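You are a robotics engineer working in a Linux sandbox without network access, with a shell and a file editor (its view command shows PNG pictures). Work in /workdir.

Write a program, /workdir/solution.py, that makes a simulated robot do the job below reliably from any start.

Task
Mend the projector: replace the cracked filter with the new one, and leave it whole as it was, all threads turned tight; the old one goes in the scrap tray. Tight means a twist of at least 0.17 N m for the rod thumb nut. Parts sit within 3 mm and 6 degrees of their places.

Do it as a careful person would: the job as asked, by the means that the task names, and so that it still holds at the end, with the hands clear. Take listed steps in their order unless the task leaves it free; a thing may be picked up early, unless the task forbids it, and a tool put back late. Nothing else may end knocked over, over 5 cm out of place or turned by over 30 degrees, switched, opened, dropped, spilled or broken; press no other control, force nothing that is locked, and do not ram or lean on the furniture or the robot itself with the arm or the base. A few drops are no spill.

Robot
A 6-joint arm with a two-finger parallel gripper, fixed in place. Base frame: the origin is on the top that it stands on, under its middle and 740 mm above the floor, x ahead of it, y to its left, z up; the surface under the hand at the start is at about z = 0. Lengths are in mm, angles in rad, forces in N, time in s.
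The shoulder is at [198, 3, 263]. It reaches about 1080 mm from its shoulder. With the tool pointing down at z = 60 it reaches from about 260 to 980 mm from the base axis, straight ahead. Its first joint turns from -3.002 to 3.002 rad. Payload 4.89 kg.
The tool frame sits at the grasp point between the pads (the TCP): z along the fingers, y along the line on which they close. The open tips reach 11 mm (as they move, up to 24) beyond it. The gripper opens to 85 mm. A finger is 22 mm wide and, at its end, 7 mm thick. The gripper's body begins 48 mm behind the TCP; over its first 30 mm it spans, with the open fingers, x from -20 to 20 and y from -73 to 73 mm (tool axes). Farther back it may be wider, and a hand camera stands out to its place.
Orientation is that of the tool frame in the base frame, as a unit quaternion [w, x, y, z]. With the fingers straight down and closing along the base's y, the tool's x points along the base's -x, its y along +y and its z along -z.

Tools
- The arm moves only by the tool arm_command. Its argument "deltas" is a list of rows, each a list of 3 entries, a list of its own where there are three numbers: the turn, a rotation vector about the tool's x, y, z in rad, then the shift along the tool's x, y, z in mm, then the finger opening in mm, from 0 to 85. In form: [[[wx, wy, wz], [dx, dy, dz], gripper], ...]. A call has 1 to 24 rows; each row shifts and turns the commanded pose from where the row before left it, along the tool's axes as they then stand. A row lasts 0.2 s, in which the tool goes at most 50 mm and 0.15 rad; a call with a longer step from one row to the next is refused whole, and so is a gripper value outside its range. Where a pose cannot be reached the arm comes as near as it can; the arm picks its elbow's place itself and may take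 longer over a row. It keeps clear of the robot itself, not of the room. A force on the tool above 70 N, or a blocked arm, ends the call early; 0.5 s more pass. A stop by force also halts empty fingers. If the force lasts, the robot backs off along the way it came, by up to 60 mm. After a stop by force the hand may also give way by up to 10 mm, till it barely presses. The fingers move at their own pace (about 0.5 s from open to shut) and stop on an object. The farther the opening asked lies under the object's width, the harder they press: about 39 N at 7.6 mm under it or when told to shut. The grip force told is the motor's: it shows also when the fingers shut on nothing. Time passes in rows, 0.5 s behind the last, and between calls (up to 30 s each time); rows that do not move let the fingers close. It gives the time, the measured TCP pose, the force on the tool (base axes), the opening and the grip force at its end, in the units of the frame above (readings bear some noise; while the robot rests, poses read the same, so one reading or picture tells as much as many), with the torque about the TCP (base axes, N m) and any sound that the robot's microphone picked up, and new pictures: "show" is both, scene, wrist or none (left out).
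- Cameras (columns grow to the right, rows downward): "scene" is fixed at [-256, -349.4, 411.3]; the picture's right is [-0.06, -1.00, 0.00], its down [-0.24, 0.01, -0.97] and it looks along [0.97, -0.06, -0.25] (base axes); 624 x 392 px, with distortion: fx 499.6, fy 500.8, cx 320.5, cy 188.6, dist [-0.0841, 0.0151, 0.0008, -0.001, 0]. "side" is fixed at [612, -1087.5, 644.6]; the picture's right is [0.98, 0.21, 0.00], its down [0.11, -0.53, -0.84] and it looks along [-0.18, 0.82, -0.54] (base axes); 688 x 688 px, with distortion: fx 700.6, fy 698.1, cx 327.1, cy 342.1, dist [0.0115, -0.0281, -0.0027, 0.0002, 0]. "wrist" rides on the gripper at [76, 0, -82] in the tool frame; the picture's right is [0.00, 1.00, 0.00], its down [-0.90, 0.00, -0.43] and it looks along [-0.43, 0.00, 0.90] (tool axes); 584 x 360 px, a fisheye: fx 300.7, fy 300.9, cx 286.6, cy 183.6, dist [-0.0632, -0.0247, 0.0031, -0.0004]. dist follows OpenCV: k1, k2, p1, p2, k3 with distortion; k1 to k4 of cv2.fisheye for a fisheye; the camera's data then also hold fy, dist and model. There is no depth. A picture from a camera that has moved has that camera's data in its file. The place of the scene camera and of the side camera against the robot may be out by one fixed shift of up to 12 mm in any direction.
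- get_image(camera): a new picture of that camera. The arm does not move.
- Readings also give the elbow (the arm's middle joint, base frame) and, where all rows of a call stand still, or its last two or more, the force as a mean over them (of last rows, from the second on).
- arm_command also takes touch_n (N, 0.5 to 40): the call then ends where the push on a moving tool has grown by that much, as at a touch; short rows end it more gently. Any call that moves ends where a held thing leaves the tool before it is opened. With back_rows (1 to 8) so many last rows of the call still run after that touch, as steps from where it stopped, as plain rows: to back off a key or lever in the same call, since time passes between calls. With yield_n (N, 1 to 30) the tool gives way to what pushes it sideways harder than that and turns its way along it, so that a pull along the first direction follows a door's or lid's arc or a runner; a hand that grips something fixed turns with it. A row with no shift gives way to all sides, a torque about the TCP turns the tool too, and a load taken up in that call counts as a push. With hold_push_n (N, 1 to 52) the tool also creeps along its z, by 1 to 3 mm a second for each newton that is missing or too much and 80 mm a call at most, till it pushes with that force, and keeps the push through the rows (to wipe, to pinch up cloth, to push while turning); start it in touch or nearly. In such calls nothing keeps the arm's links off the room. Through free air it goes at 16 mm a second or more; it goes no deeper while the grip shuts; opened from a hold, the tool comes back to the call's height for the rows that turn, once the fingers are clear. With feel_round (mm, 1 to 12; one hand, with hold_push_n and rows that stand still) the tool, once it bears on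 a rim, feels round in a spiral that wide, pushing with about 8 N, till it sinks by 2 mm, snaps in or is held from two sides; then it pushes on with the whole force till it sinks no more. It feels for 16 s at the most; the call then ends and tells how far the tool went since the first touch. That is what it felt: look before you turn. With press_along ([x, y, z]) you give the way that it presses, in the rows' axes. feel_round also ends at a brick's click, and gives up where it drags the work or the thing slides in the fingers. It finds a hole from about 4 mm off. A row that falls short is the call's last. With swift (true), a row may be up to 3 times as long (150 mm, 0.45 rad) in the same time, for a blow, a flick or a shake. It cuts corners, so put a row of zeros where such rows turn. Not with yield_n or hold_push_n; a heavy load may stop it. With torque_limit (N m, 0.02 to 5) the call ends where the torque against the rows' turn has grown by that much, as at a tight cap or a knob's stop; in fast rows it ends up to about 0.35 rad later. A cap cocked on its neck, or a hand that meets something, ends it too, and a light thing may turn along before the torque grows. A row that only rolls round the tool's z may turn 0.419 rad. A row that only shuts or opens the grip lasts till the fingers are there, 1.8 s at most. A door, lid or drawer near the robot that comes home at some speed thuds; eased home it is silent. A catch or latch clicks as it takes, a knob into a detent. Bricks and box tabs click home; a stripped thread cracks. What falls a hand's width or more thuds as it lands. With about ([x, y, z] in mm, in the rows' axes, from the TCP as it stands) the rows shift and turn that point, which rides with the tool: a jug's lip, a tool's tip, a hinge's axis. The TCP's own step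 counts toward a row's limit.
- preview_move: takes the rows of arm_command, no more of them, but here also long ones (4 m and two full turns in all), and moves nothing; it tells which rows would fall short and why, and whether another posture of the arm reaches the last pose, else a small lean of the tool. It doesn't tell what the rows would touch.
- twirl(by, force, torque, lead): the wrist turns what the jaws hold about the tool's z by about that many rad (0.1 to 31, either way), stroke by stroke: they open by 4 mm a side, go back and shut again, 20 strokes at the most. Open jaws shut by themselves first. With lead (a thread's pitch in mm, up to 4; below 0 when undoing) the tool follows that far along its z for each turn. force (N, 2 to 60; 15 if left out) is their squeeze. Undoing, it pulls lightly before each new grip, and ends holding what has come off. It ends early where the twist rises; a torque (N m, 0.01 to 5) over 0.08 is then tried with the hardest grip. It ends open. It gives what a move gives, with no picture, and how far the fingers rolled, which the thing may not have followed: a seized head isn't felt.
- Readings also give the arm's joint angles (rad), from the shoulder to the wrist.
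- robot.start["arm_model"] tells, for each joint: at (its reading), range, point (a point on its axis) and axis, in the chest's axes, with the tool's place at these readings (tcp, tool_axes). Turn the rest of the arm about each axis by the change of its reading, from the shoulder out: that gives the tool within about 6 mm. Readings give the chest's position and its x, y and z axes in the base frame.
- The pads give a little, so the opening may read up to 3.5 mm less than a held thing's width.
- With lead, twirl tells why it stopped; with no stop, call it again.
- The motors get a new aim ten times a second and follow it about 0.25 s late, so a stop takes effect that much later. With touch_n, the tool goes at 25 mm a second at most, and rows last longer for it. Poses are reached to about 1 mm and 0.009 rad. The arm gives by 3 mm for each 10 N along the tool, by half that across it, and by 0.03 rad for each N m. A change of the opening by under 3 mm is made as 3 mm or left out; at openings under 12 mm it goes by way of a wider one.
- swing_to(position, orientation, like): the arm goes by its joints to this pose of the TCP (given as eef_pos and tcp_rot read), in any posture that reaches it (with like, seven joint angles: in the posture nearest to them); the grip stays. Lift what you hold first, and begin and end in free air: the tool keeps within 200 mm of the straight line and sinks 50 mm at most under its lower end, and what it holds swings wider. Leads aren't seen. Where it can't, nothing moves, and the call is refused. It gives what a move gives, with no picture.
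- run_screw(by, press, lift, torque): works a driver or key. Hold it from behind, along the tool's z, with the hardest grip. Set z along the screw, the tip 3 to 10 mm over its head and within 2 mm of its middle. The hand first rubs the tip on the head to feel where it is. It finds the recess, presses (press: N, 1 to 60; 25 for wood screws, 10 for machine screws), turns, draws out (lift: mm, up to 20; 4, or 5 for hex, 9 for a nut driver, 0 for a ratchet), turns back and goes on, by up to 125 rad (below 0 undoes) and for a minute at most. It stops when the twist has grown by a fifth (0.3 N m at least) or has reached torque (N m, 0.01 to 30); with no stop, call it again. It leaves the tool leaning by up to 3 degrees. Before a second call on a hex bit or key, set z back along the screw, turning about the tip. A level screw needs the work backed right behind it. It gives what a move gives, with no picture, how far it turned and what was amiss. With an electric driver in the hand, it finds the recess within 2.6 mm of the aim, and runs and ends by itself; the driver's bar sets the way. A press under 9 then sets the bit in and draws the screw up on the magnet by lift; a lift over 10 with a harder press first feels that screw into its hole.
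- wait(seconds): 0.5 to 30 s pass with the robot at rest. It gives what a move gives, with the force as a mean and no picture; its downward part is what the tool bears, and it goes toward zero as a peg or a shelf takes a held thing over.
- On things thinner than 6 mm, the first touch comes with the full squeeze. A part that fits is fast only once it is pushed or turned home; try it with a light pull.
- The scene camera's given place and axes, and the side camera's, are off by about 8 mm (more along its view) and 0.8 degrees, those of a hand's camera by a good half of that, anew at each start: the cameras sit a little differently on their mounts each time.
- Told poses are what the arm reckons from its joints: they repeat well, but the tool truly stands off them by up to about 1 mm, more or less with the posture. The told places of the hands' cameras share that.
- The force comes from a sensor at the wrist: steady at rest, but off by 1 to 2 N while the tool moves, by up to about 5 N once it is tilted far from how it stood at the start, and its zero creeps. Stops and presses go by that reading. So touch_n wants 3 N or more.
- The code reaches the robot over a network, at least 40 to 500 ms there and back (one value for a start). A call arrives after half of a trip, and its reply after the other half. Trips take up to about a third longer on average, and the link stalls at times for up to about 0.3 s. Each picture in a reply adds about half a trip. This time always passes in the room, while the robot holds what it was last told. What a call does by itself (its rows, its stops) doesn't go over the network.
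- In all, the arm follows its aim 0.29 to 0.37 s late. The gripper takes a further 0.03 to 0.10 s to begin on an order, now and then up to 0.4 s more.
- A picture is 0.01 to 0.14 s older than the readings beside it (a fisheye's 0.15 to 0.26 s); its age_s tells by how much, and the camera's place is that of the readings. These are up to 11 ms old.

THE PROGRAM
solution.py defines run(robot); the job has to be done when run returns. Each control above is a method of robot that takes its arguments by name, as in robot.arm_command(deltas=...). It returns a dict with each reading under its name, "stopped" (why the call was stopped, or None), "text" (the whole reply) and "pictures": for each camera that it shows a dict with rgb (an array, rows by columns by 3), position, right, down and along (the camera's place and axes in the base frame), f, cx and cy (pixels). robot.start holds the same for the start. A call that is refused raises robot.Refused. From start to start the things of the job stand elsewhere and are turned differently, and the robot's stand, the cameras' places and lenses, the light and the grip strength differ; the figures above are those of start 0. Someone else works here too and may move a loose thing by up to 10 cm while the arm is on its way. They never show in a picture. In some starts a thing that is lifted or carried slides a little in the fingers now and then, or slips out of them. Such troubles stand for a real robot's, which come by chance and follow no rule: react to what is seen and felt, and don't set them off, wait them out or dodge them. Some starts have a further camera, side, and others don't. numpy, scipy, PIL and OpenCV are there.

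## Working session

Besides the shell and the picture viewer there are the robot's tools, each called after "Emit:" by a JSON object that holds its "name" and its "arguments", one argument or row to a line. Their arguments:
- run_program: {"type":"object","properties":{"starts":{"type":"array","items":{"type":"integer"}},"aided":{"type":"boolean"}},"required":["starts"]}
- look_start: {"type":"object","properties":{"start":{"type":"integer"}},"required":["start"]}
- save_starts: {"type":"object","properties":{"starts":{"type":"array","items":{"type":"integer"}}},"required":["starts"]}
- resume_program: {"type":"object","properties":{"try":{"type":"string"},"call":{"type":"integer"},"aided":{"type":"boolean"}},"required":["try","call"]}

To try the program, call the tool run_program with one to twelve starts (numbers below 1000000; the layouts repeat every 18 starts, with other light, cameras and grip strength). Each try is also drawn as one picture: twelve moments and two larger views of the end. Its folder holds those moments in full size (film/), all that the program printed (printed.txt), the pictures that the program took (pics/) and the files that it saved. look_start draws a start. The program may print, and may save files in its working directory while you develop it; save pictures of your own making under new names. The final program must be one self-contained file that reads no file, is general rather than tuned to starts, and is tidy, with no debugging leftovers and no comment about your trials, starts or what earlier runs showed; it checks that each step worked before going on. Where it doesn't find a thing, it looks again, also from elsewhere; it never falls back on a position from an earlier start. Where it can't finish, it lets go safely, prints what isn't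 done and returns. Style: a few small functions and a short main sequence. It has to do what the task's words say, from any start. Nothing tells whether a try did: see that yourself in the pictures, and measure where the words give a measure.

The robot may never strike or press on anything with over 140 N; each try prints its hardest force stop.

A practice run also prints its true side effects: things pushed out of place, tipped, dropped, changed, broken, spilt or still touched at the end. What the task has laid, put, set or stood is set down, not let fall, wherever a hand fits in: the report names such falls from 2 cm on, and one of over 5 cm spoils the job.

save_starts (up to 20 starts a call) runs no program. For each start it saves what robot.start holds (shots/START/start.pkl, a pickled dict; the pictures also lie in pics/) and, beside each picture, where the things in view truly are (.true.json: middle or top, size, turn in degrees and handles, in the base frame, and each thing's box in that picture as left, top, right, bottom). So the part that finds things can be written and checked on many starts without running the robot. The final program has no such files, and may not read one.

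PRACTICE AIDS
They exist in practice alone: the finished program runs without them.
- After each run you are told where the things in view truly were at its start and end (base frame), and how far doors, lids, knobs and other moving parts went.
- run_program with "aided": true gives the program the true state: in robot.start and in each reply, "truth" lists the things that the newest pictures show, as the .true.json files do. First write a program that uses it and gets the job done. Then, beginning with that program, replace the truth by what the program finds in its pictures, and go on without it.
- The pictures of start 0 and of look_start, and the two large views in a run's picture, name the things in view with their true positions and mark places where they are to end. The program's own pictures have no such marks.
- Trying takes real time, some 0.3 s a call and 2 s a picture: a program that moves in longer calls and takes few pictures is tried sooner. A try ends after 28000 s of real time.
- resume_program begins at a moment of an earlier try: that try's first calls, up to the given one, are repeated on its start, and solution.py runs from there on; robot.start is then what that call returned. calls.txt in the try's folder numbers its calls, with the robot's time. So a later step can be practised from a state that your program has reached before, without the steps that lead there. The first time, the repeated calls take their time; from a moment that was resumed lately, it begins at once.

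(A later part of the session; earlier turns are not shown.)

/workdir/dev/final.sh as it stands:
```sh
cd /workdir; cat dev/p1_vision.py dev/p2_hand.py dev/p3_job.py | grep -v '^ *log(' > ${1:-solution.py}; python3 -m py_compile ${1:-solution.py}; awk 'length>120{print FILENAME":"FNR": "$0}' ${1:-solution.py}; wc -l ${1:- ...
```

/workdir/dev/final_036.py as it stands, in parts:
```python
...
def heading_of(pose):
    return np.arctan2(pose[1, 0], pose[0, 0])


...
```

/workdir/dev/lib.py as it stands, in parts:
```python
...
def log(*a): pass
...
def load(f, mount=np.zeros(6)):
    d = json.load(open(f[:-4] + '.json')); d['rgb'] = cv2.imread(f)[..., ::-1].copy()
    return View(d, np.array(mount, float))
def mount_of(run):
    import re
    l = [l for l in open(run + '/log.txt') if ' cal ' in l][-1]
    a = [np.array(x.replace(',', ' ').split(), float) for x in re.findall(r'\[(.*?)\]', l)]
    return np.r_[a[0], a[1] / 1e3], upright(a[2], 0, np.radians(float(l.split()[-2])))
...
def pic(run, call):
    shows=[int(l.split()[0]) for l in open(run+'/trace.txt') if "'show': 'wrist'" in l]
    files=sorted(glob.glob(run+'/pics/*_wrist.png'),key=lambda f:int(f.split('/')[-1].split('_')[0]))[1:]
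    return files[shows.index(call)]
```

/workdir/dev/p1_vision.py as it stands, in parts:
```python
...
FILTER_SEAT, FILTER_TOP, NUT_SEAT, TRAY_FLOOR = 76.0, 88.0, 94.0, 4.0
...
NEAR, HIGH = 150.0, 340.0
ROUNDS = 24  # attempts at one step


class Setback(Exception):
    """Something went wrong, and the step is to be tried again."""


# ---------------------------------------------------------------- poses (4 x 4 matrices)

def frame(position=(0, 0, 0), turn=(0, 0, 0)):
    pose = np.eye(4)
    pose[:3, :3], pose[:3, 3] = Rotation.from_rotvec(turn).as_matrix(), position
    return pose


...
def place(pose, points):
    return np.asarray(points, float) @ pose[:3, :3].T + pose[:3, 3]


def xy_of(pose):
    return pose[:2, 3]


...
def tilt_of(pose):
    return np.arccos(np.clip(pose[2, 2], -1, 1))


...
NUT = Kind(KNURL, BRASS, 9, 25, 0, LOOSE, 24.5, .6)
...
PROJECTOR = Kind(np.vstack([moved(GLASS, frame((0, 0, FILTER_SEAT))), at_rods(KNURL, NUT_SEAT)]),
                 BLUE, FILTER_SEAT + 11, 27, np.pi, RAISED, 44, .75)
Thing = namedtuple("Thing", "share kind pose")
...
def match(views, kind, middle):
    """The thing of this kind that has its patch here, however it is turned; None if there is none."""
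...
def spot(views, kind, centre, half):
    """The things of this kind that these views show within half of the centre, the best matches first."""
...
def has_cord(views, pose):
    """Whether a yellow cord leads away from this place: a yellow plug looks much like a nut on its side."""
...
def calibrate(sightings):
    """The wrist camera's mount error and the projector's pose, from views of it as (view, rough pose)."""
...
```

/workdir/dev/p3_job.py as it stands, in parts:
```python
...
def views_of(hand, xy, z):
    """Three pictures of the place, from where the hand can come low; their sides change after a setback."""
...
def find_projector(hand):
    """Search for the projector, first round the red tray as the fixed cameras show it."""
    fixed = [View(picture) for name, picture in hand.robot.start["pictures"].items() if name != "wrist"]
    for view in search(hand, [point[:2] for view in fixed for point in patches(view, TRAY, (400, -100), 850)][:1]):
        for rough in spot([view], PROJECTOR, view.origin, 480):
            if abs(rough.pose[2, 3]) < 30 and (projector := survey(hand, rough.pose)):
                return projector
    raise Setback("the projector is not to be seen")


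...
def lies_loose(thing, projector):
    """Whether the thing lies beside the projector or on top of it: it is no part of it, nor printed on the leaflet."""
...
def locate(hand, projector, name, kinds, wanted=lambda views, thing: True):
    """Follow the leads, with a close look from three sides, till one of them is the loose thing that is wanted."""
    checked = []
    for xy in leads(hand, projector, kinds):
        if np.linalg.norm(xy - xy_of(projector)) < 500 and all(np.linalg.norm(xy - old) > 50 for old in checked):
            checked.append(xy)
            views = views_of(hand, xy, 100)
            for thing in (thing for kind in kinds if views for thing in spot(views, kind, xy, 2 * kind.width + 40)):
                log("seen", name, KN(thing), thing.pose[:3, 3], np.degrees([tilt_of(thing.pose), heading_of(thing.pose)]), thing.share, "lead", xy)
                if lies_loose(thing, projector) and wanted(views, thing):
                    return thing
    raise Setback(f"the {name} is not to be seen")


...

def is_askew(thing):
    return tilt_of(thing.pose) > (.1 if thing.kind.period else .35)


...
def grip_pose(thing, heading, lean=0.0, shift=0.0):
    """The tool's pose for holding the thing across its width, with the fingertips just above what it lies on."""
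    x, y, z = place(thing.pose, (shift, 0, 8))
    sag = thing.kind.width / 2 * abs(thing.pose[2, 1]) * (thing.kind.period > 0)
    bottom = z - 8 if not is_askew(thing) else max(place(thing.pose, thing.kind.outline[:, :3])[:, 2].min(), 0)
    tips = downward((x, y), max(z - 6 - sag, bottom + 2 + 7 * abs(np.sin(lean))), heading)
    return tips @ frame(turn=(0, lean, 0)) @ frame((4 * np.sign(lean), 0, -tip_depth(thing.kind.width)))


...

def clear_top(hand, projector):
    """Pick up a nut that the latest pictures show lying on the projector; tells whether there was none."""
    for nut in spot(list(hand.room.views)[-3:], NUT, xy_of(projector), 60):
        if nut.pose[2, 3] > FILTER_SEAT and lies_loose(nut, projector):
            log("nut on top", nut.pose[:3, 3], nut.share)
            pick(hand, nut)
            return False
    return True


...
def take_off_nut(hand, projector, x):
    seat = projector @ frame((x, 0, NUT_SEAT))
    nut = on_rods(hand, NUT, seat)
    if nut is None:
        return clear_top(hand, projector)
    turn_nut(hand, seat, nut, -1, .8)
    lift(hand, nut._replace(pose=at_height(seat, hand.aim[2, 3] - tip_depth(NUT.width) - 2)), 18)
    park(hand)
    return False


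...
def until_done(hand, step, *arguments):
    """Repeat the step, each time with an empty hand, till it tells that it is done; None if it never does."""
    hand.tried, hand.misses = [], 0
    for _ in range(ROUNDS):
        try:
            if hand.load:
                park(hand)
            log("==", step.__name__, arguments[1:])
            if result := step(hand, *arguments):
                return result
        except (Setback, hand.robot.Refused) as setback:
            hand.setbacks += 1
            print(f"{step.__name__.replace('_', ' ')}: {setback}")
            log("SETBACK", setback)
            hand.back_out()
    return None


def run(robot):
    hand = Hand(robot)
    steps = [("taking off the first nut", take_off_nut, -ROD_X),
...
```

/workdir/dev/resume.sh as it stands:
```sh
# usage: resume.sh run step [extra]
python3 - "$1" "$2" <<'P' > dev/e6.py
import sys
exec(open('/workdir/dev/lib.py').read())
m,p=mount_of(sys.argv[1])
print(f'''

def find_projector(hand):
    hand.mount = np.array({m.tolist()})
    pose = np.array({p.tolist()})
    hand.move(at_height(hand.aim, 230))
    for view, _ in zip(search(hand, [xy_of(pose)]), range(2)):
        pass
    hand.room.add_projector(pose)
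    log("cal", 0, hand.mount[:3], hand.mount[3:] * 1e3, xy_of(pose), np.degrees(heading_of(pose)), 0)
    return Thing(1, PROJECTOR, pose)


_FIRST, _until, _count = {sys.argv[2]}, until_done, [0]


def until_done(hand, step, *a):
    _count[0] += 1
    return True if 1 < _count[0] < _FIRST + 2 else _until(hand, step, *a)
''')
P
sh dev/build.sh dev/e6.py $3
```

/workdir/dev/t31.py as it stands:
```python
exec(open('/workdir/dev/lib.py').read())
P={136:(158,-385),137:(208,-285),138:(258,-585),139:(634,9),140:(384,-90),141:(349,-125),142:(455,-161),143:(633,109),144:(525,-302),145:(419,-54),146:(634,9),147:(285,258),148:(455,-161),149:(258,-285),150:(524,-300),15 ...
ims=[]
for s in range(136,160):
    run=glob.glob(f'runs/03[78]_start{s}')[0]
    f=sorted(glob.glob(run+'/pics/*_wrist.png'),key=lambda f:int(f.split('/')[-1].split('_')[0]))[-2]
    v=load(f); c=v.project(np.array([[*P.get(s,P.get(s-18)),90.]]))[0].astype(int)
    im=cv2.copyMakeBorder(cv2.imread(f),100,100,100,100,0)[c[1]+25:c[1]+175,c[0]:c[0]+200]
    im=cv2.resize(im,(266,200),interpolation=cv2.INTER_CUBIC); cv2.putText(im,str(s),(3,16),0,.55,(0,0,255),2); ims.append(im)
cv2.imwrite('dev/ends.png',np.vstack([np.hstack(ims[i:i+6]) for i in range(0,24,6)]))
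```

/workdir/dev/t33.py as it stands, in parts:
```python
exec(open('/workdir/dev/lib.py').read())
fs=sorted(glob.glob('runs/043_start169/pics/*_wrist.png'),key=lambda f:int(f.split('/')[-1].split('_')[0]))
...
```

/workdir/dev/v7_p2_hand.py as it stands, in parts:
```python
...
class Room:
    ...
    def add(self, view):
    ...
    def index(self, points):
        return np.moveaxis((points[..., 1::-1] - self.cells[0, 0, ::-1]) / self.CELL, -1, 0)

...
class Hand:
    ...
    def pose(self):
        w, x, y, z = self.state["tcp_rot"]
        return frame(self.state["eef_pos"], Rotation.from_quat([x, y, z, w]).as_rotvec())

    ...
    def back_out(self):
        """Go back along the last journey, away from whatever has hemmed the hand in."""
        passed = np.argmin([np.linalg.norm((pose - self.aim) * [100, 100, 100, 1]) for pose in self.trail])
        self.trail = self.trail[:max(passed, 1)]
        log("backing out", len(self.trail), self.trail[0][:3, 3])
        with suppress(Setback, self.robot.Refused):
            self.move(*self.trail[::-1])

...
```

View /workdir/dev/o.png

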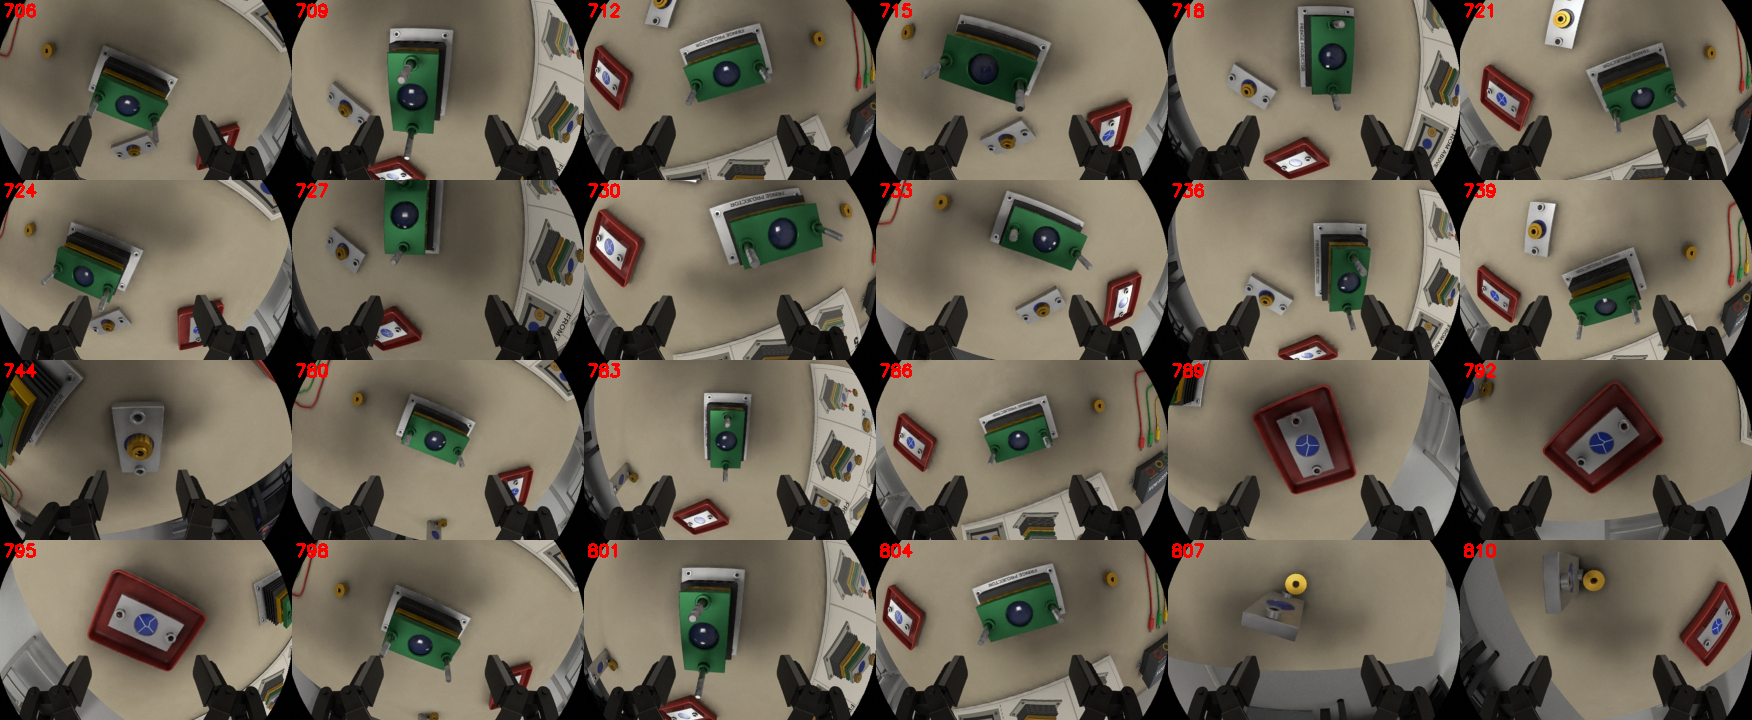

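```bash
cd /workdir; export OMP_NUM_THREADS=1; for p in p1_vision p2_hand p3_job; do cp dev/$p.py dev/v8_$p.py; done
python3 - <<'E'
def sub(f,pairs):
    s=open(f).read()
    for a,b in pairs:
        assert s.count(a)==1,(a,s.count(a))
        s=s.replace(a,b)
    open(f,'w').write(s)
sub('dev/p1_vision.py',[
('ROUNDS = 24  # attempts at one step\n','ROUNDS, SEARCHES = 24, 5  # attempts at one step, and how many of them may be searches in vain\n'),
('''    """Something went wrong, and the step is to be tried again."""
''','''    """Something went wrong, and the step is to be tried again."""


class NotFound(Setback):
    """A search was in vain."""
''')])
sub('dev/p3_job.py',[
('raise Setback("the projector is not to be seen")','raise NotFound("the projector is not to be seen")'),
('raise Setback(f"the {name} is not to be seen")','raise NotFound(f"the {name} is not to be seen")'),
('''            views = views_of(hand, xy, 100)
''','''            views = views_of(hand, xy, 100)
            if kinds[0] is not NUT and not clear_top(hand, projector, xy, TRAY_FLOOR - 1):
                raise Setback("a fallen nut was in the way")
'''),
('''def clear_top(hand, projector):
    """Pick up a nut that the latest pictures show lying on the projector; tells whether there was none."""
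    for nut in spot(list(hand.room.views)[-3:], NUT, xy_of(projector), 60):
        if nut.pose[2, 3] > FILTER_SEAT and lies_loose(nut, projector):
''','''def clear_top(hand, projector, xy, z):
    """Pick up a nut that the latest pictures show lying on something here, above z; tells whether there was none."""
    views = list(hand.room.views)[-3:]
    for nut in spot(views, NUT, xy, 60):
        if underside(nut) > z and lies_loose(nut, projector) and (z > 28 or not has_cord(views, nut.pose)):
'''),
('return clear_top(hand, projector)','return clear_top(hand, projector, xy_of(projector), FILTER_SEAT)'),
('max(place(thing.pose, thing.kind.outline[:, :3])[:, 2].min(), 0)','max(underside(thing), 0)'),
('''def is_askew(thing):''','''def underside(thing):
    return place(thing.pose, thing.kind.outline[:, :3])[:, 2].min()


def is_askew(thing):'''),
('''    hand.tried, hand.misses = [], 0
    for _ in range(ROUNDS):
''','''    hand.tried, hand.misses, searches = [], 0, 0
    for _ in range(ROUNDS):
'''),
('''            hand.back_out()
    return None
''','''            hand.back_out()
            searches += isinstance(setback, NotFound)
            if searches == SEARCHES:
                break
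    return None
'''),
])
E
cat > dev/t34.py <<'E'
exec(open('/workdir/dev/lib.py').read())
import sys,re,ast
run=sys.argv[1]
m,p=mount_of(run)
shows=[int(x.split()[0]) for x in open(run+'/trace.txt') if "'show': 'wrist'" in x]
files=sorted(glob.glob(run+'/pics/*_wrist.png'),key=lambda f:int(f.split('/')[-1].split('_')[0]))[1:]
truth={}; last=None
for x in open(run+'/trace.txt'):
    if x.startswith('   truth'): truth[last]=ast.literal_eval(x[9:])
    else: last=int(x.split()[0])
seen=set(); n=0
for l in open(run+'/log.txt'):
    g=re.match(r'#(\d+) .*seen (\w+ filter|scrap tray) .* lead \[(.*?)\]',l)
    if not g or g[1] in seen: continue
    seen.add(g[1]); call=int(g[1]); xy=np.array(g[3].split(),float)
    calls=[c for c in shows if c<=call][-3:]
    if shows.index(calls[-1])>=len(files) or n>=14: continue
    n+=1
    views=[load(files[shows.index(c)],m) for c in calls]
    for nut in spot(views,NUT,xy,60):
        if lies_loose(nut,p):
            T=[t[1] for c in calls for t in truth.get(c,[]) if 'nut' in t[0] and t[1] and np.hypot(*(np.array(t[1][:2])-nut.pose[:2,3]))<15]
            print(run[5:],call,g[2],nut.pose[:3,3].round(1),'tilt',round(np.degrees(tilt_of(nut.pose))),'under',round(underside(nut),1),'cord',has_cord(views,nut.pose),round(nut.share,2),T[:1])
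print(run,n,'leads')
E
nproc; ls -d runs/029_* runs/034_* | xargs -P $(nproc) -n1 python3 dev/t34.py 2>&1 | sort | cut -c1-170
```

```text
1
029_start213 442 cracked filter [ 460.4 -370.1   -0.2] tilt 2 under -0.4 cord False 0.99 [[460.0, -371.0, 8.0]]
029_start213 442 cracked filter [ 460.4 -370.1   -0.2] tilt 2 under -0.4 cord False 0.99 [[460.0, -371.0, 8.0]]
034_start230 327 cracked filter [ 479.  -305.8    0. ] tilt 3 under -0.4 cord False 1.0 [[480.0, -305.0, 8.0]]
runs/029_start200 14 leads
runs/029_start201 13 leads
runs/029_start202 10 leads
runs/029_start203 14 leads
runs/029_start204 4 leads
runs/029_start206 8 leads
runs/029_start207 13 leads
runs/029_start208 14 leads
runs/029_start209 9 leads
runs/029_start210 13 leads
runs/029_start212 13 leads
runs/029_start213 14 leads
runs/034_start218 14 leads
runs/034_start220 14 leads
runs/034_start221 14 leads
runs/034_start222 14 leads
runs/034_start223 7 leads
runs/034_start225 14 leads
runs/034_start226 7 leads
runs/034_start227 14 leads
runs/034_start228 14 leads
runs/034_start230 14 leads
runs/034_start231 14 leads
runs/034_start233 14 leads
```

```bash
cd /workdir; export OMP_NUM_THREADS=1; cat > dev/t35.py <<'E'
exec(open('/workdir/dev/lib.py').read())
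import sys,re
U=[]
for run in sorted(glob.glob('runs/02[3469]_*')+glob.glob('runs/034_*')):
    try: m,p=mount_of(run)
    except Exception: continue
    for l in open(run+'/log.txt'):
        g=re.match(r'#(\d+) .*seen nut NUT \[(.*?)\] \[(.*?)\] ([\d.]+)',l)
        if not g: continue
        pos=np.array(g[2].split(),float); tilt=np.radians(float(g[3].split()[0]))
        u=underside(Thing(1,NUT,frame(pos,(tilt,0,0)))); q=place(np.linalg.inv(p),pos)
        plug=280<abs(q[0])<420 and 100<abs(q[1])<140
        U.append((plug,u,float(g[4])))
        if plug or 3<u<28: print(run[5:],g[1],'PLUG' if plug else '',q.round(),round(np.degrees(tilt)),round(u,1),g[4])
U=np.array(U); print(len(U), np.percentile(U[(U[:,0]==0)&(U[:,1]<3)&(U[:,1]>-6),1],[1,50,99]))
E
python3 dev/t35.py | tail -50
cat > dev/t36.py <<'E'
exec(open('/workdir/dev/lib.py').read())
run='runs/043_start169'
ns=[15,19,22,26,29,33,36,39]
sight=[]
for n in ns:
    v=load(f'{run}/pics/{n:03d}_wrist.png'); sight+=[(v,t.pose) for t in spot([v],PROJECTOR,np.array([633.,209]),50)]
m,p,s=calibrate(sight); print(m,p[:2,3],s)
for tri in ((229,232,235),(430,433,436),(582,585,588)):
    views=[load(f'{run}/pics/{n:03d}_wrist.png',m) for n in tri]
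    print([(t.pose[:3,3],round(underside(t),1),round(t.share,2),lies_loose(t,p),has_cord(views,t.pose)) for t in spot(views,NUT,np.array([690.,86]),60)])
E
python3 dev/t36.py
```

```text
023_start105 511 PLUG [ 387. -121.   10.] 84 -1.7 0.65
023_start105 656  [-29.  -7.  12.] 55 4.8 0.66
023_start105 781 PLUG [ 370. -118.   11.] 93 -2.2 0.66
024_start118 309  [-90.  70.  29.] 93 16.4 0.86
029_start203 857 PLUG [-294.  115.   13.] 90 0.9 0.77
034_start221 495 PLUG [-297. -128.   -0.] 2 -0.5 0.98
144 [-1.47 -0.21  0.88]
[ 2.38  2.59  2.97 -0.   -0.01  0.01] [633.04 208.82] 0.941319242892098
[(array([691.88,  85.39,  25.23]), np.float64(10.0), np.float64(0.94), np.True_, False)]
[(array([691.85,  85.34,  25.71]), np.float64(10.6), np.float64(0.96), np.True_, False)]
[(array([691.94,  85.36,  25.42]), np.float64(10.4), np.float64(0.95), np.True_, False)]
```

```bash
cd /workdir; export OMP_NUM_THREADS=1; sed -i 's/ and (z > 28 or not has_cord(views, nut.pose)):/:/' dev/p3_job.py
python3 - <<'E'
s=open('dev/p3_job.py').read()
s=s.replace('''    views = list(hand.room.views)[-3:]
    for nut in spot(views, NUT, xy, 60):''','''    for nut in spot(list(hand.room.views)[-3:], NUT, xy, 60):''')
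open('dev/p3_job.py','w').write(s)
E
cat >> dev/t36.py <<'E'
import os; os.makedirs('dev/fake169',exist_ok=True)
open('dev/fake169/log.txt','w').write(f"#0 0s cal 8 {m[:3]} {m[3:]*1e3} {p[:2,3]} {np.degrees(heading_of(p)):.2f} 0.9\n")
E
python3 dev/t36.py >/dev/null; cat dev/fake169/log.txt; sh dev/final.sh dev/final_044.py; diff dev/final_036.py dev/final_044.py; sh dev/resume.sh dev/fake169 3
```

```text
#0 0s cal 8 [2.38 2.59 2.97] [-2.7  -6.67  9.98] [633.04 208.82] -179.94 0.9
1055 dev/final_044.py
20c20
< ROUNDS = 24  # attempts at one step
---
> ROUNDS, SEARCHES = 24, 5  # attempts at one step, and how many of them may be searches in vain
26a27,30
> class NotFound(Setback):
>     """A search was in vain."""
> 
> 
668c672
<     raise Setback("the projector is not to be seen")
---
>     raise NotFound("the projector is not to be seen")
721a726,727
>             if kinds[0] is not NUT and not clear_top(hand, projector, xy, TRAY_FLOOR - 1):
>                 raise Setback("a fallen nut was in the way")
725c731
<     raise Setback(f"the {name} is not to be seen")
---
>     raise NotFound(f"the {name} is not to be seen")
758a765,768
> def underside(thing):
>     return place(thing.pose, thing.kind.outline[:, :3])[:, 2].min()
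> 
> 
769c779
<     bottom = z - 8 if not is_askew(thing) else max(place(thing.pose, thing.kind.outline[:, :3])[:, 2].min(), 0)
---
>     bottom = z - 8 if not is_askew(thing) else max(underside(thing), 0)
918,921c928,931
< def clear_top(hand, projector):
<     """Pick up a nut that the latest pictures show lying on the projector; tells whether there was none."""
<     for nut in spot(list(hand.room.views)[-3:], NUT, xy_of(projector), 60):
<         if nut.pose[2, 3] > FILTER_SEAT and lies_loose(nut, projector):
---
> def clear_top(hand, projector, xy, z):
>     """Pick up a nut that the latest pictures show lying on something here, above z; tells whether there was none."""
>     for nut in spot(list(hand.room.views)[-3:], NUT, xy, 60):
>         if underside(nut) > z and lies_loose(nut, projector):
960c970
<         return clear_top(hand, projector)
---
>         return clear_top(hand, projector, xy_of(projector), FILTER_SEAT)
1016c1026
<     hand.tried, hand.misses = [], 0
---
>     hand.tried, hand.misses, searches = [], 0, 0
1026a1037,1039
>             searches += isinstance(setback, NotFound)
>             if searches == SEARCHES:
>                 break
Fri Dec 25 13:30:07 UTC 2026
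```

Emit:
{"name": "resume_program", "arguments": {
  "try": "runs/043_start169",
  "call": 215
}}

```text
start 169: the program ran to its end; ended at 1832 s after 352 calls; force stops 0; side effects: none; picture: runs/044_start169/film.png
truly, at the start (base frame, mm): grating plate middle [633.0, 209.0, 49.0], turned 0.0 degrees; lens plate middle [633.0, 209.0, 67.0], turned 0.0 degrees; new filter middle [690.0, 86.0, 9.0], turned 54.0 degrees; rod thumb nut middle [599.0, 209.0, 102.0], turned 0.0 degrees; rod thumb nut middle [667.0, 209.0, 102.0], turned 0.0 degrees; cracked filter middle [633.0, 209.0, 85.0], turned 0.0 degrees; scrap tray top [871.0, 148.0, 4.0], turned 124.0 degrees; red plug middle [348.0, 328.0, 8.0], turned 0.0 degrees; green plug middle [301.0, 330.0, 8.0], turned 0.0 degrees; yellow plug middle [254.0, 330.0, 8.0], turned 0.0 degrees; projector leaflet middle [679.0, 493.0, 133.0], turned 10.0 degrees
truly, at the end (base frame, mm): grating plate middle [633.0, 209.0, 49.0], turned 0.0 degrees; lens plate middle [633.0, 209.0, 67.0], turned 0.0 degrees; new filter middle [634.0, 209.0, 85.0], turned 0.0 degrees; rod thumb nut middle [667.0, 209.0, 101.0], turned 53.0 degrees; rod thumb nut middle [599.0, 209.0, 101.0], turned 97.0 degrees; cracked filter middle [871.0, 147.0, 13.0], turned -55.0 degrees; scrap tray top [872.0, 148.0, 4.0], turned 124.0 degrees; projector leaflet middle [679.0, 493.0, 133.0], turned 10.0 degrees; red plug middle [348.0, 328.0, 8.0], turned 0.0 degrees; scrap tray middle [872.0, 148.0, 11.0], turned 124.0 degrees; green plug middle [301.0, 330.0, 8.0], turned 0.0 degrees; yellow plug middle [254.0, 330.0, 8.0], turned 0.0 degrees
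fit filter: a fallen nut was in the way
fit nut: the part slipped out of the fingers
The projector is mended.
```

```bash
cd /workdir; sh dev/final.sh; cmp solution.py dev/final_044.py && echo same; grep -n "log(\|KN(\|truth\|open(" solution.py | grep -v "np.log"
```

```text
1055 solution.py
same
```

Emit:
{"name": "run_program", "arguments": {
  "starts": [172,173,174,175,176,177,178,179,180,181,182,183]
}}

```text
start 172: the program ran to its end; ended at 1680 s after 439 calls; force stops 0; side effects: none; picture: runs/045_start172/film.png
truly, at the start (base frame, mm): grating plate middle [158.0, -385.0, 49.0], turned -90.0 degrees; lens plate middle [158.0, -385.0, 67.0], turned -90.0 degrees; new filter middle [189.0, -658.0, 9.0], turned 12.0 degrees; rod thumb nut middle [158.0, -351.0, 101.0], turned -90.0 degrees; rod thumb nut middle [158.0, -419.0, 101.0], turned -90.0 degrees; cracked filter middle [158.0, -385.0, 85.0], turned -90.0 degrees; scrap tray top [57.0, -490.0, 4.0], turned 42.0 degrees; projector leaflet middle [339.0, -382.0, 133.0], turned -95.0 degrees; red plug middle [278.0, -100.0, 8.0], turned -90.0 degrees
truly, at the end (base frame, mm): grating plate middle [158.0, -385.0, 49.0], turned -90.0 degrees; lens plate middle [158.0, -385.0, 67.0], turned -90.0 degrees; new filter middle [158.0, -385.0, 85.0], turned 90.0 degrees; rod thumb nut middle [158.0, -419.0, 101.0], turned -82.0 degrees; rod thumb nut middle [158.0, -351.0, 101.0], turned -61.0 degrees; cracked filter middle [58.0, -490.0, 13.0], turned 42.0 degrees; scrap tray top [57.0, -490.0, 4.0], turned 42.0 degrees; projector leaflet middle [339.0, -382.0, 133.0], turned -95.0 degrees; scrap tray middle [57.0, -490.0, 11.0], turned 42.0 degrees; red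 plug middle [278.0, -100.0, 8.0], turned -90.0 degrees; green plug middle [280.0, -53.0, 8.0], turned -90.0 degrees; yellow plug middle [280.0, -6.0, 8.0], turned -90.0 degrees
fit filter: the thing is not where it was seen
The projector is mended.

start 173: the program ran to its end; ended at 1421 s after 363 calls; force stops 0; side effects: none; picture: runs/045_start173/film.png
truly, at the start (base frame, mm): grating plate middle [208.0, -285.0, 49.0], turned -90.0 degrees; lens plate middle [208.0, -285.0, 67.0], turned -90.0 degrees; new filter middle [337.0, -300.0, 9.0], turned -89.0 degrees; rod thumb nut middle [208.0, -251.0, 101.0], turned -90.0 degrees; rod thumb nut middle [208.0, -319.0, 101.0], turned -90.0 degrees; cracked filter middle [208.0, -285.0, 85.0], turned -90.0 degrees; scrap tray top [263.0, -445.0, 4.0], turned -90.0 degrees; scrap tray middle [263.0, -445.0, 11.0], turned -90.0 degrees; projector leaflet middle [498.0, -389.0, 133.0], turned -97.0 degrees
truly, at the end (base frame, mm): grating plate middle [208.0, -285.0, 49.0], turned -90.0 degrees; lens plate middle [208.0, -285.0, 67.0], turned -90.0 degrees; new filter middle [208.0, -285.0, 85.0], turned -90.0 degrees; rod thumb nut middle [208.0, -251.0, 101.0], turned -141.0 degrees; rod thumb nut middle [208.0, -319.0, 101.0], turned 40.0 degrees; cracked filter middle [263.0, -445.0, 13.0], turned -90.0 degrees; scrap tray top [263.0, -445.0, 4.0], turned -90.0 degrees; scrap tray middle [263.0, -445.0, 11.0], turned -90.0 degrees; projector leaflet middle [498.0, -389.0, 133.0], turned -97.0 degrees; red plug middle [328.0, 0.0, 8.0], turned -90.0 degrees; green plug middle [329.0, 47.0, 8.0], turned -90.0 degrees; yellow plug middle [329.0, 94.0, 8.0], turned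 -90.0 degrees
The projector is mended.

start 174: the program ran to its end; ended at 1896 s after 452 calls; force stops 0; side effects: none; picture: runs/045_start174/film.png
truly, at the start (base frame, mm): grating plate middle [258.0, -585.0, 49.0], turned -90.0 degrees; lens plate middle [258.0, -585.0, 67.0], turned -90.0 degrees; new filter middle [335.0, -517.0, 9.0], turned 146.0 degrees; rod thumb nut middle [258.0, -551.0, 101.0], turned -90.0 degrees; rod thumb nut middle [258.0, -619.0, 101.0], turned -90.0 degrees; cracked filter middle [258.0, -585.0, 85.0], turned -90.0 degrees; scrap tray top [228.0, -802.0, 4.0], turned -105.0 degrees; red plug middle [378.0, -300.0, 8.0], turned -90.0 degrees; green plug middle [380.0, -253.0, 8.0], turned -90.0 degrees; yellow plug middle [380.0, -206.0, 8.0], turned -90.0 degrees; projector leaflet middle [544.0, -616.0, 133.0], turned -101.0 degrees
truly, at the end (base frame, mm): grating plate middle [258.0, -585.0, 49.0], turned -90.0 degrees; lens plate middle [258.0, -585.0, 67.0], turned -90.0 degrees; new filter middle [258.0, -585.0, 85.0], turned 90.0 degrees; rod thumb nut middle [258.0, -619.0, 101.0], turned 29.0 degrees; rod thumb nut middle [258.0, -551.0, 101.0], turned 24.0 degrees; cracked filter middle [227.0, -803.0, 13.0], turned -105.0 degrees; scrap tray top [228.0, -802.0, 4.0], turned -105.0 degrees; projector leaflet middle [544.0, -616.0, 133.0], turned -101.0 degrees; scrap tray middle [228.0, -802.0, 11.0], turned -105.0 degrees; red plug middle [378.0, -300.0, 8.0], turned -90.0 degrees; green plug middle [380.0, -253.0, 8.0], turned -90.0 degrees; yellow plug middle [380.0, -206.0, 8.0], turned -90.0 degrees
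scrap filter: the part slipped out of the fingers
The projector is mended.

start 175: the program ran to its end; ended at 1388 s after 356 calls; force stops 0; side effects: none; picture: runs/045_start175/film.png
truly, at the start (base frame, mm): grating plate middle [635.0, 8.0, 49.0], turned 0.0 degrees; lens plate middle [635.0, 8.0, 67.0], turned 0.0 degrees; new filter middle [732.0, -105.0, 9.0], turned -37.0 degrees; rod thumb nut middle [601.0, 8.0, 102.0], turned 0.0 degrees; rod thumb nut middle [669.0, 8.0, 102.0], turned 0.0 degrees; cracked filter middle [635.0, 8.0, 85.0], turned 0.0 degrees; scrap tray top [795.0, 63.0, 4.0], turned 0.0 degrees; red plug middle [350.0, 128.0, 8.0], turned 0.0 degrees; green plug middle [303.0, 129.0, 8.0], turned 0.0 degrees; projector leaflet middle [765.0, 276.0, 133.0], turned 2.0 degrees; yellow plug middle [256.0, 129.0, 8.0], turned 0.0 degrees
truly, at the end (base frame, mm): grating plate middle [635.0, 8.0, 49.0], turned 0.0 degrees; lens plate middle [635.0, 8.0, 67.0], turned 0.0 degrees; new filter middle [635.0, 8.0, 85.0], turned 0.0 degrees; rod thumb nut middle [669.0, 8.0, 101.0], turned 113.0 degrees; rod thumb nut middle [601.0, 8.0, 101.0], turned -42.0 degrees; cracked filter middle [796.0, 62.0, 13.0], turned 0.0 degrees; scrap tray top [795.0, 63.0, 4.0], turned 0.0 degrees; scrap tray middle [795.0, 63.0, 11.0], turned 0.0 degrees; projector leaflet middle [765.0, 276.0, 133.0], turned 2.0 degrees; red plug middle [350.0, 128.0, 8.0], turned 0.0 degrees; green plug middle [303.0, 129.0, 8.0], turned 0.0 degrees; yellow plug middle [256.0, 129.0, 8.0], turned 0.0 degrees
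The projector is mended.

start 176: the program ran to its end; ended at 2734 s after 759 calls; force stops 0; side effects: none; picture: runs/045_start176/film.png
truly, at the start (base frame, mm): grating plate middle [384.0, -90.0, 49.0], turned -45.0 degrees; lens plate middle [384.0, -90.0, 67.0], turned -45.0 degrees; new filter middle [345.0, -270.0, 9.0], turned 7.0 degrees; rod thumb nut middle [360.0, -66.0, 101.0], turned -45.0 degrees; rod thumb nut middle [408.0, -114.0, 101.0], turned -45.0 degrees; cracked filter middle [384.0, -90.0, 85.0], turned -45.0 degrees; scrap tray top [536.0, -164.0, 4.0], turned -45.0 degrees; scrap tray middle [536.0, -164.0, 11.0], turned -45.0 degrees
truly, at the end (base frame, mm): grating plate middle [384.0, -90.0, 49.0], turned -45.0 degrees; lens plate middle [384.0, -90.0, 67.0], turned -45.0 degrees; new filter middle [384.0, -90.0, 85.0], turned -45.0 degrees; rod thumb nut middle [360.0, -66.0, 101.0], turned -97.0 degrees; rod thumb nut middle [408.0, -114.0, 101.0], turned -101.0 degrees; cracked filter middle [534.0, -169.0, 13.0], turned -41.0 degrees; scrap tray top [535.0, -169.0, 4.0], turned -41.0 degrees; scrap tray middle [535.0, -169.0, 11.0], turned -41.0 degrees; projector leaflet middle [608.0, 60.0, 133.0], turned -44.0 degrees; red plug middle [267.0, 196.0, 8.0], turned -45.0 degrees; green plug middle [235.0, 231.0, 8.0], turned -45.0 degrees; yellow plug middle [202.0, 264.0, 8.0], turned -45.0 degrees
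scrap filter: the part slipped out of the fingers
scrap filter: the part could not be lifted
scrap filter: the fingers met something
The projector is mended.

start 177: the program ran to its end; ended at 1679 s after 447 calls; force stops 0; side effects: none; picture: runs/045_start177/film.png
truly, at the start (base frame, mm): grating plate middle [349.0, -125.0, 49.0], turned -45.0 degrees; lens plate middle [349.0, -125.0, 67.0], turned -45.0 degrees; new filter middle [333.0, -331.0, 9.0], turned -140.0 degrees; rod thumb nut middle [325.0, -101.0, 101.0], turned -45.0 degrees; rod thumb nut middle [373.0, -149.0, 101.0], turned -45.0 degrees; cracked filter middle [349.0, -125.0, 85.0], turned -45.0 degrees; scrap tray top [501.0, -199.0, 4.0], turned -45.0 degrees; scrap tray middle [501.0, -199.0, 11.0], turned -45.0 degrees; projector leaflet middle [525.0, 64.0, 133.0], turned -55.0 degrees
truly, at the end (base frame, mm): grating plate middle [349.0, -125.0, 49.0], turned -45.0 degrees; lens plate middle [349.0, -125.0, 67.0], turned -45.0 degrees; new filter middle [349.0, -125.0, 85.0], turned -45.0 degrees; rod thumb nut middle [325.0, -101.0, 101.0], turned 104.0 degrees; rod thumb nut middle [373.0, -149.0, 101.0], turned 101.0 degrees; cracked filter middle [503.0, -202.0, 13.0], turned -45.0 degrees; scrap tray top [501.0, -199.0, 4.0], turned -45.0 degrees; projector leaflet middle [525.0, 64.0, 133.0], turned -55.0 degrees; scrap tray middle [501.0, -199.0, 11.0], turned -45.0 degrees; red plug middle [232.0, 161.0, 8.0], turned -45.0 degrees; green plug middle [200.0, 196.0, 8.0], turned -45.0 degrees; yellow plug middle [167.0, 229.0, 8.0], turned -45.0 degrees
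fit filter: the thing is not where it was seen
The projector is mended.

start 178: the program ran to its end; ended at 1581 s after 367 calls; force stops 0; side effects: none; picture: runs/045_start178/film.png
truly, at the start (base frame, mm): grating plate middle [455.0, -161.0, 49.0], turned -45.0 degrees; lens plate middle [455.0, -161.0, 67.0], turned -45.0 degrees; new filter middle [461.0, -395.0, 9.0], turned -148.0 degrees; rod thumb nut middle [431.0, -136.0, 101.0], turned -45.0 degrees; rod thumb nut middle [479.0, -185.0, 101.0], turned -45.0 degrees; cracked filter middle [455.0, -161.0, 85.0], turned -45.0 degrees; scrap tray top [607.0, -235.0, 4.0], turned -45.0 degrees; scrap tray middle [607.0, -235.0, 11.0], turned -45.0 degrees
truly, at the end (base frame, mm): grating plate middle [455.0, -161.0, 49.0], turned -45.0 degrees; lens plate middle [455.0, -161.0, 67.0], turned -45.0 degrees; new filter middle [455.0, -161.0, 85.0], turned -45.0 degrees; rod thumb nut middle [479.0, -185.0, 101.0], turned -140.0 degrees; rod thumb nut middle [431.0, -136.0, 101.0], turned -165.0 degrees; cracked filter middle [607.0, -235.0, 13.0], turned -45.0 degrees; scrap tray top [607.0, -235.0, 4.0], turned -45.0 degrees; scrap tray middle [607.0, -235.0, 11.0], turned -45.0 degrees; projector leaflet middle [732.0, -47.0, 133.0], turned -42.0 degrees; red plug middle [338.0, 126.0, 8.0], turned -45.0 degrees; green plug middle [306.0, 160.0, 8.0], turned -45.0 degrees; yellow plug middle [273.0, 193.0, 8.0], turned -45.0 degrees
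The projector is mended.

start 179: the program ran to its end; ended at 1477 s after 358 calls; force stops 0; side effects: none; picture: runs/045_start179/film.png
truly, at the start (base frame, mm): grating plate middle [633.0, 109.0, 49.0], turned 0.0 degrees; lens plate middle [633.0, 109.0, 67.0], turned 0.0 degrees; new filter middle [931.0, 162.0, 9.0], turned -151.0 degrees; rod thumb nut middle [599.0, 109.0, 102.0], turned 0.0 degrees; rod thumb nut middle [667.0, 109.0, 102.0], turned 0.0 degrees; cracked filter middle [633.0, 109.0, 85.0], turned 0.0 degrees; scrap tray top [656.0, 209.0, 4.0], turned 179.0 degrees; scrap tray middle [656.0, 209.0, 11.0], turned 179.0 degrees; projector leaflet middle [648.0, 405.0, 133.0], turned 2.0 degrees; red plug middle [348.0, 228.0, 8.0], turned 0.0 degrees
truly, at the end (base frame, mm): grating plate middle [633.0, 109.0, 49.0], turned 0.0 degrees; lens plate middle [633.0, 109.0, 67.0], turned 0.0 degrees; new filter middle [634.0, 109.0, 85.0], turned 180.0 degrees; rod thumb nut middle [599.0, 109.0, 101.0], turned -18.0 degrees; rod thumb nut middle [667.0, 109.0, 101.0], turned -32.0 degrees; cracked filter middle [658.0, 209.0, 13.0], turned -1.0 degrees; scrap tray top [657.0, 209.0, 4.0], turned 179.0 degrees; scrap tray middle [657.0, 209.0, 11.0], turned 179.0 degrees; projector leaflet middle [648.0, 405.0, 133.0], turned 2.0 degrees; red plug middle [348.0, 228.0, 8.0], turned 0.0 degrees; green plug middle [301.0, 230.0, 8.0], turned 0.0 degrees; yellow plug middle [254.0, 230.0, 8.0], turned 0.0 degrees
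The projector is mended.

start 180: the program ran to its end; ended at 1501 s after 371 calls; force stops 0; side effects: none; picture: runs/045_start180/film.png
truly, at the start (base frame, mm): grating plate middle [524.0, -301.0, 49.0], turned -45.0 degrees; lens plate middle [524.0, -301.0, 67.0], turned -45.0 degrees; new filter middle [532.0, -509.0, 9.0], turned 64.0 degrees; rod thumb nut middle [500.0, -277.0, 102.0], turned -45.0 degrees; rod thumb nut middle [548.0, -325.0, 102.0], turned -45.0 degrees; cracked filter middle [524.0, -301.0, 85.0], turned -45.0 degrees; scrap tray top [676.0, -375.0, 4.0], turned -45.0 degrees; projector leaflet middle [772.0, -187.0, 133.0], turned -50.0 degrees; scrap tray middle [676.0, -375.0, 11.0], turned -45.0 degrees; red plug middle [407.0, -14.0, 8.0], turned -45.0 degrees
truly, at the end (base frame, mm): grating plate middle [524.0, -301.0, 49.0], turned -45.0 degrees; lens plate middle [524.0, -301.0, 67.0], turned -45.0 degrees; new filter middle [524.0, -301.0, 85.0], turned 134.0 degrees; rod thumb nut middle [548.0, -325.0, 101.0], turned 75.0 degrees; rod thumb nut middle [500.0, -277.0, 101.0], turned -73.0 degrees; cracked filter middle [675.0, -376.0, 13.0], turned -45.0 degrees; scrap tray top [676.0, -375.0, 4.0], turned -45.0 degrees; scrap tray middle [676.0, -375.0, 11.0], turned -45.0 degrees; projector leaflet middle [772.0, -187.0, 133.0], turned -50.0 degrees; red plug middle [407.0, -14.0, 8.0], turned -45.0 degrees; green plug middle [375.0, 20.0, 8.0], turned -45.0 degrees; yellow plug middle [342.0, 53.0, 8.0], turned -45.0 degrees
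The projector is mended.

start 181: the program ran to its end; ended at 1465 s after 360 calls; force stops 0; side effects: none; picture: runs/045_start181/film.png
truly, at the start (base frame, mm): grating plate middle [419.0, -54.0, 49.0], turned -45.0 degrees; lens plate middle [419.0, -54.0, 67.0], turned -45.0 degrees; new filter middle [368.0, -244.0, 9.0], turned 61.0 degrees; rod thumb nut middle [395.0, -30.0, 101.0], turned -45.0 degrees; rod thumb nut middle [443.0, -78.0, 101.0], turned -45.0 degrees; cracked filter middle [419.0, -54.0, 85.0], turned -45.0 degrees; scrap tray top [571.0, -129.0, 4.0], turned -45.0 degrees; projector leaflet middle [678.0, 90.0, 133.0], turned -49.0 degrees; scrap tray middle [571.0, -129.0, 11.0], turned -45.0 degrees
truly, at the end (base frame, mm): grating plate middle [419.0, -54.0, 49.0], turned -45.0 degrees; lens plate middle [419.0, -54.0, 67.0], turned -45.0 degrees; new filter middle [419.0, -54.0, 85.0], turned 135.0 degrees; rod thumb nut middle [395.0, -30.0, 101.0], turned 6.0 degrees; rod thumb nut middle [443.0, -78.0, 101.0], turned -86.0 degrees; cracked filter middle [572.0, -129.0, 13.0], turned -45.0 degrees; scrap tray top [572.0, -129.0, 4.0], turned -45.0 degrees; scrap tray middle [572.0, -129.0, 11.0], turned -45.0 degrees; projector leaflet middle [678.0, 90.0, 133.0], turned -49.0 degrees; red plug middle [302.0, 232.0, 8.0], turned -45.0 degrees; green plug middle [270.0, 266.0, 8.0], turned -45.0 degrees; yellow plug middle [237.0, 299.0, 8.0], turned -45.0 degrees
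The projector is mended.

start 182: the program ran to its end; ended at 1564 s after 397 calls; force stops 0; side effects: none; picture: runs/045_start182/film.png
truly, at the start (base frame, mm): grating plate middle [634.0, 9.0, 49.0], turned 0.0 degrees; lens plate middle [634.0, 9.0, 67.0], turned 0.0 degrees; new filter middle [791.0, -78.0, 9.0], turned 128.0 degrees; rod thumb nut middle [600.0, 9.0, 102.0], turned 0.0 degrees; rod thumb nut middle [668.0, 9.0, 102.0], turned 0.0 degrees; cracked filter middle [634.0, 9.0, 85.0], turned 0.0 degrees; scrap tray top [785.0, 55.0, 4.0], turned 10.0 degrees; scrap tray middle [785.0, 55.0, 11.0], turned 10.0 degrees
truly, at the end (base frame, mm): grating plate middle [634.0, 9.0, 49.0], turned 0.0 degrees; lens plate middle [634.0, 9.0, 67.0], turned 0.0 degrees; new filter middle [634.0, 8.0, 85.0], turned 180.0 degrees; rod thumb nut middle [668.0, 9.0, 101.0], turned 82.0 degrees; rod thumb nut middle [600.0, 9.0, 101.0], turned 32.0 degrees; cracked filter middle [785.0, 55.0, 13.0], turned 10.0 degrees; scrap tray top [786.0, 55.0, 4.0], turned 10.0 degrees; scrap tray middle [786.0, 55.0, 11.0], turned 10.0 degrees; projector leaflet middle [652.0, 269.0, 133.0], turned -7.0 degrees; red plug middle [348.0, 128.0, 8.0], turned 0.0 degrees; green plug middle [301.0, 130.0, 8.0], turned 0.0 degrees; yellow plug middle [254.0, 130.0, 8.0], turned 0.0 degrees
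fit nut: the thing is not where it was seen
The projector is mended.

start 183: the program ran to its end; ended at 2323 s after 697 calls; force stops 0; side effects: none; picture: runs/045_start183/film.png
truly, at the start (base frame, mm): grating plate middle [285.0, 258.0, 49.0], turned 0.0 degrees; lens plate middle [285.0, 258.0, 67.0], turned 0.0 degrees; new filter middle [438.0, 90.0, 9.0], turned -11.0 degrees; rod thumb nut middle [251.0, 258.0, 101.0], turned 0.0 degrees; rod thumb nut middle [319.0, 258.0, 101.0], turned 0.0 degrees; cracked filter middle [285.0, 258.0, 85.0], turned 0.0 degrees; scrap tray top [417.0, 318.0, 4.0], turned 149.0 degrees; scrap tray middle [417.0, 318.0, 11.0], turned 149.0 degrees
truly, at the end (base frame, mm): grating plate middle [285.0, 258.0, 49.0], turned 0.0 degrees; lens plate middle [285.0, 258.0, 67.0], turned 0.0 degrees; new filter middle [285.0, 258.0, 85.0], turned 0.0 degrees; rod thumb nut middle [319.0, 258.0, 101.0], turned -48.0 degrees; rod thumb nut middle [251.0, 258.0, 101.0], turned -38.0 degrees; cracked filter middle [417.0, 319.0, 13.0], turned 149.0 degrees; scrap tray top [417.0, 318.0, 4.0], turned 149.0 degrees; scrap tray middle [417.0, 318.0, 11.0], turned 149.0 degrees; projector leaflet middle [262.0, 534.0, 133.0], turned -7.0 degrees; red plug middle [0.0, 378.0, 8.0], turned 0.0 degrees; green plug middle [-47.0, 380.0, 8.0], turned 0.0 degrees; yellow plug middle [-94.0, 380.0, 8.0], turned 0.0 degrees
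scrap filter: the part slipped out of the fingers
scrap filter: the thing is not where it was seen
scrap filter: the part slipped out of the fingers
scrap filter: the part slipped out of the fingers
The projector is mended.
```

```bash
cd /workdir; export OMP_NUM_THREADS=1; sed -e "s/range(136,160)/range(172,184)/; s/runs\/03\[78\]_start/runs\/045_start/; s/P.get(s,P.get(s-18))/P[s-36]/; s/range(0,24,6)/range(0,12,6)/" dev/t31.py > dev/t37.py; python3 dev/t37.py; cmp solution.py runs/045_start176/solution.py && echo identical
```

```text
identical
```

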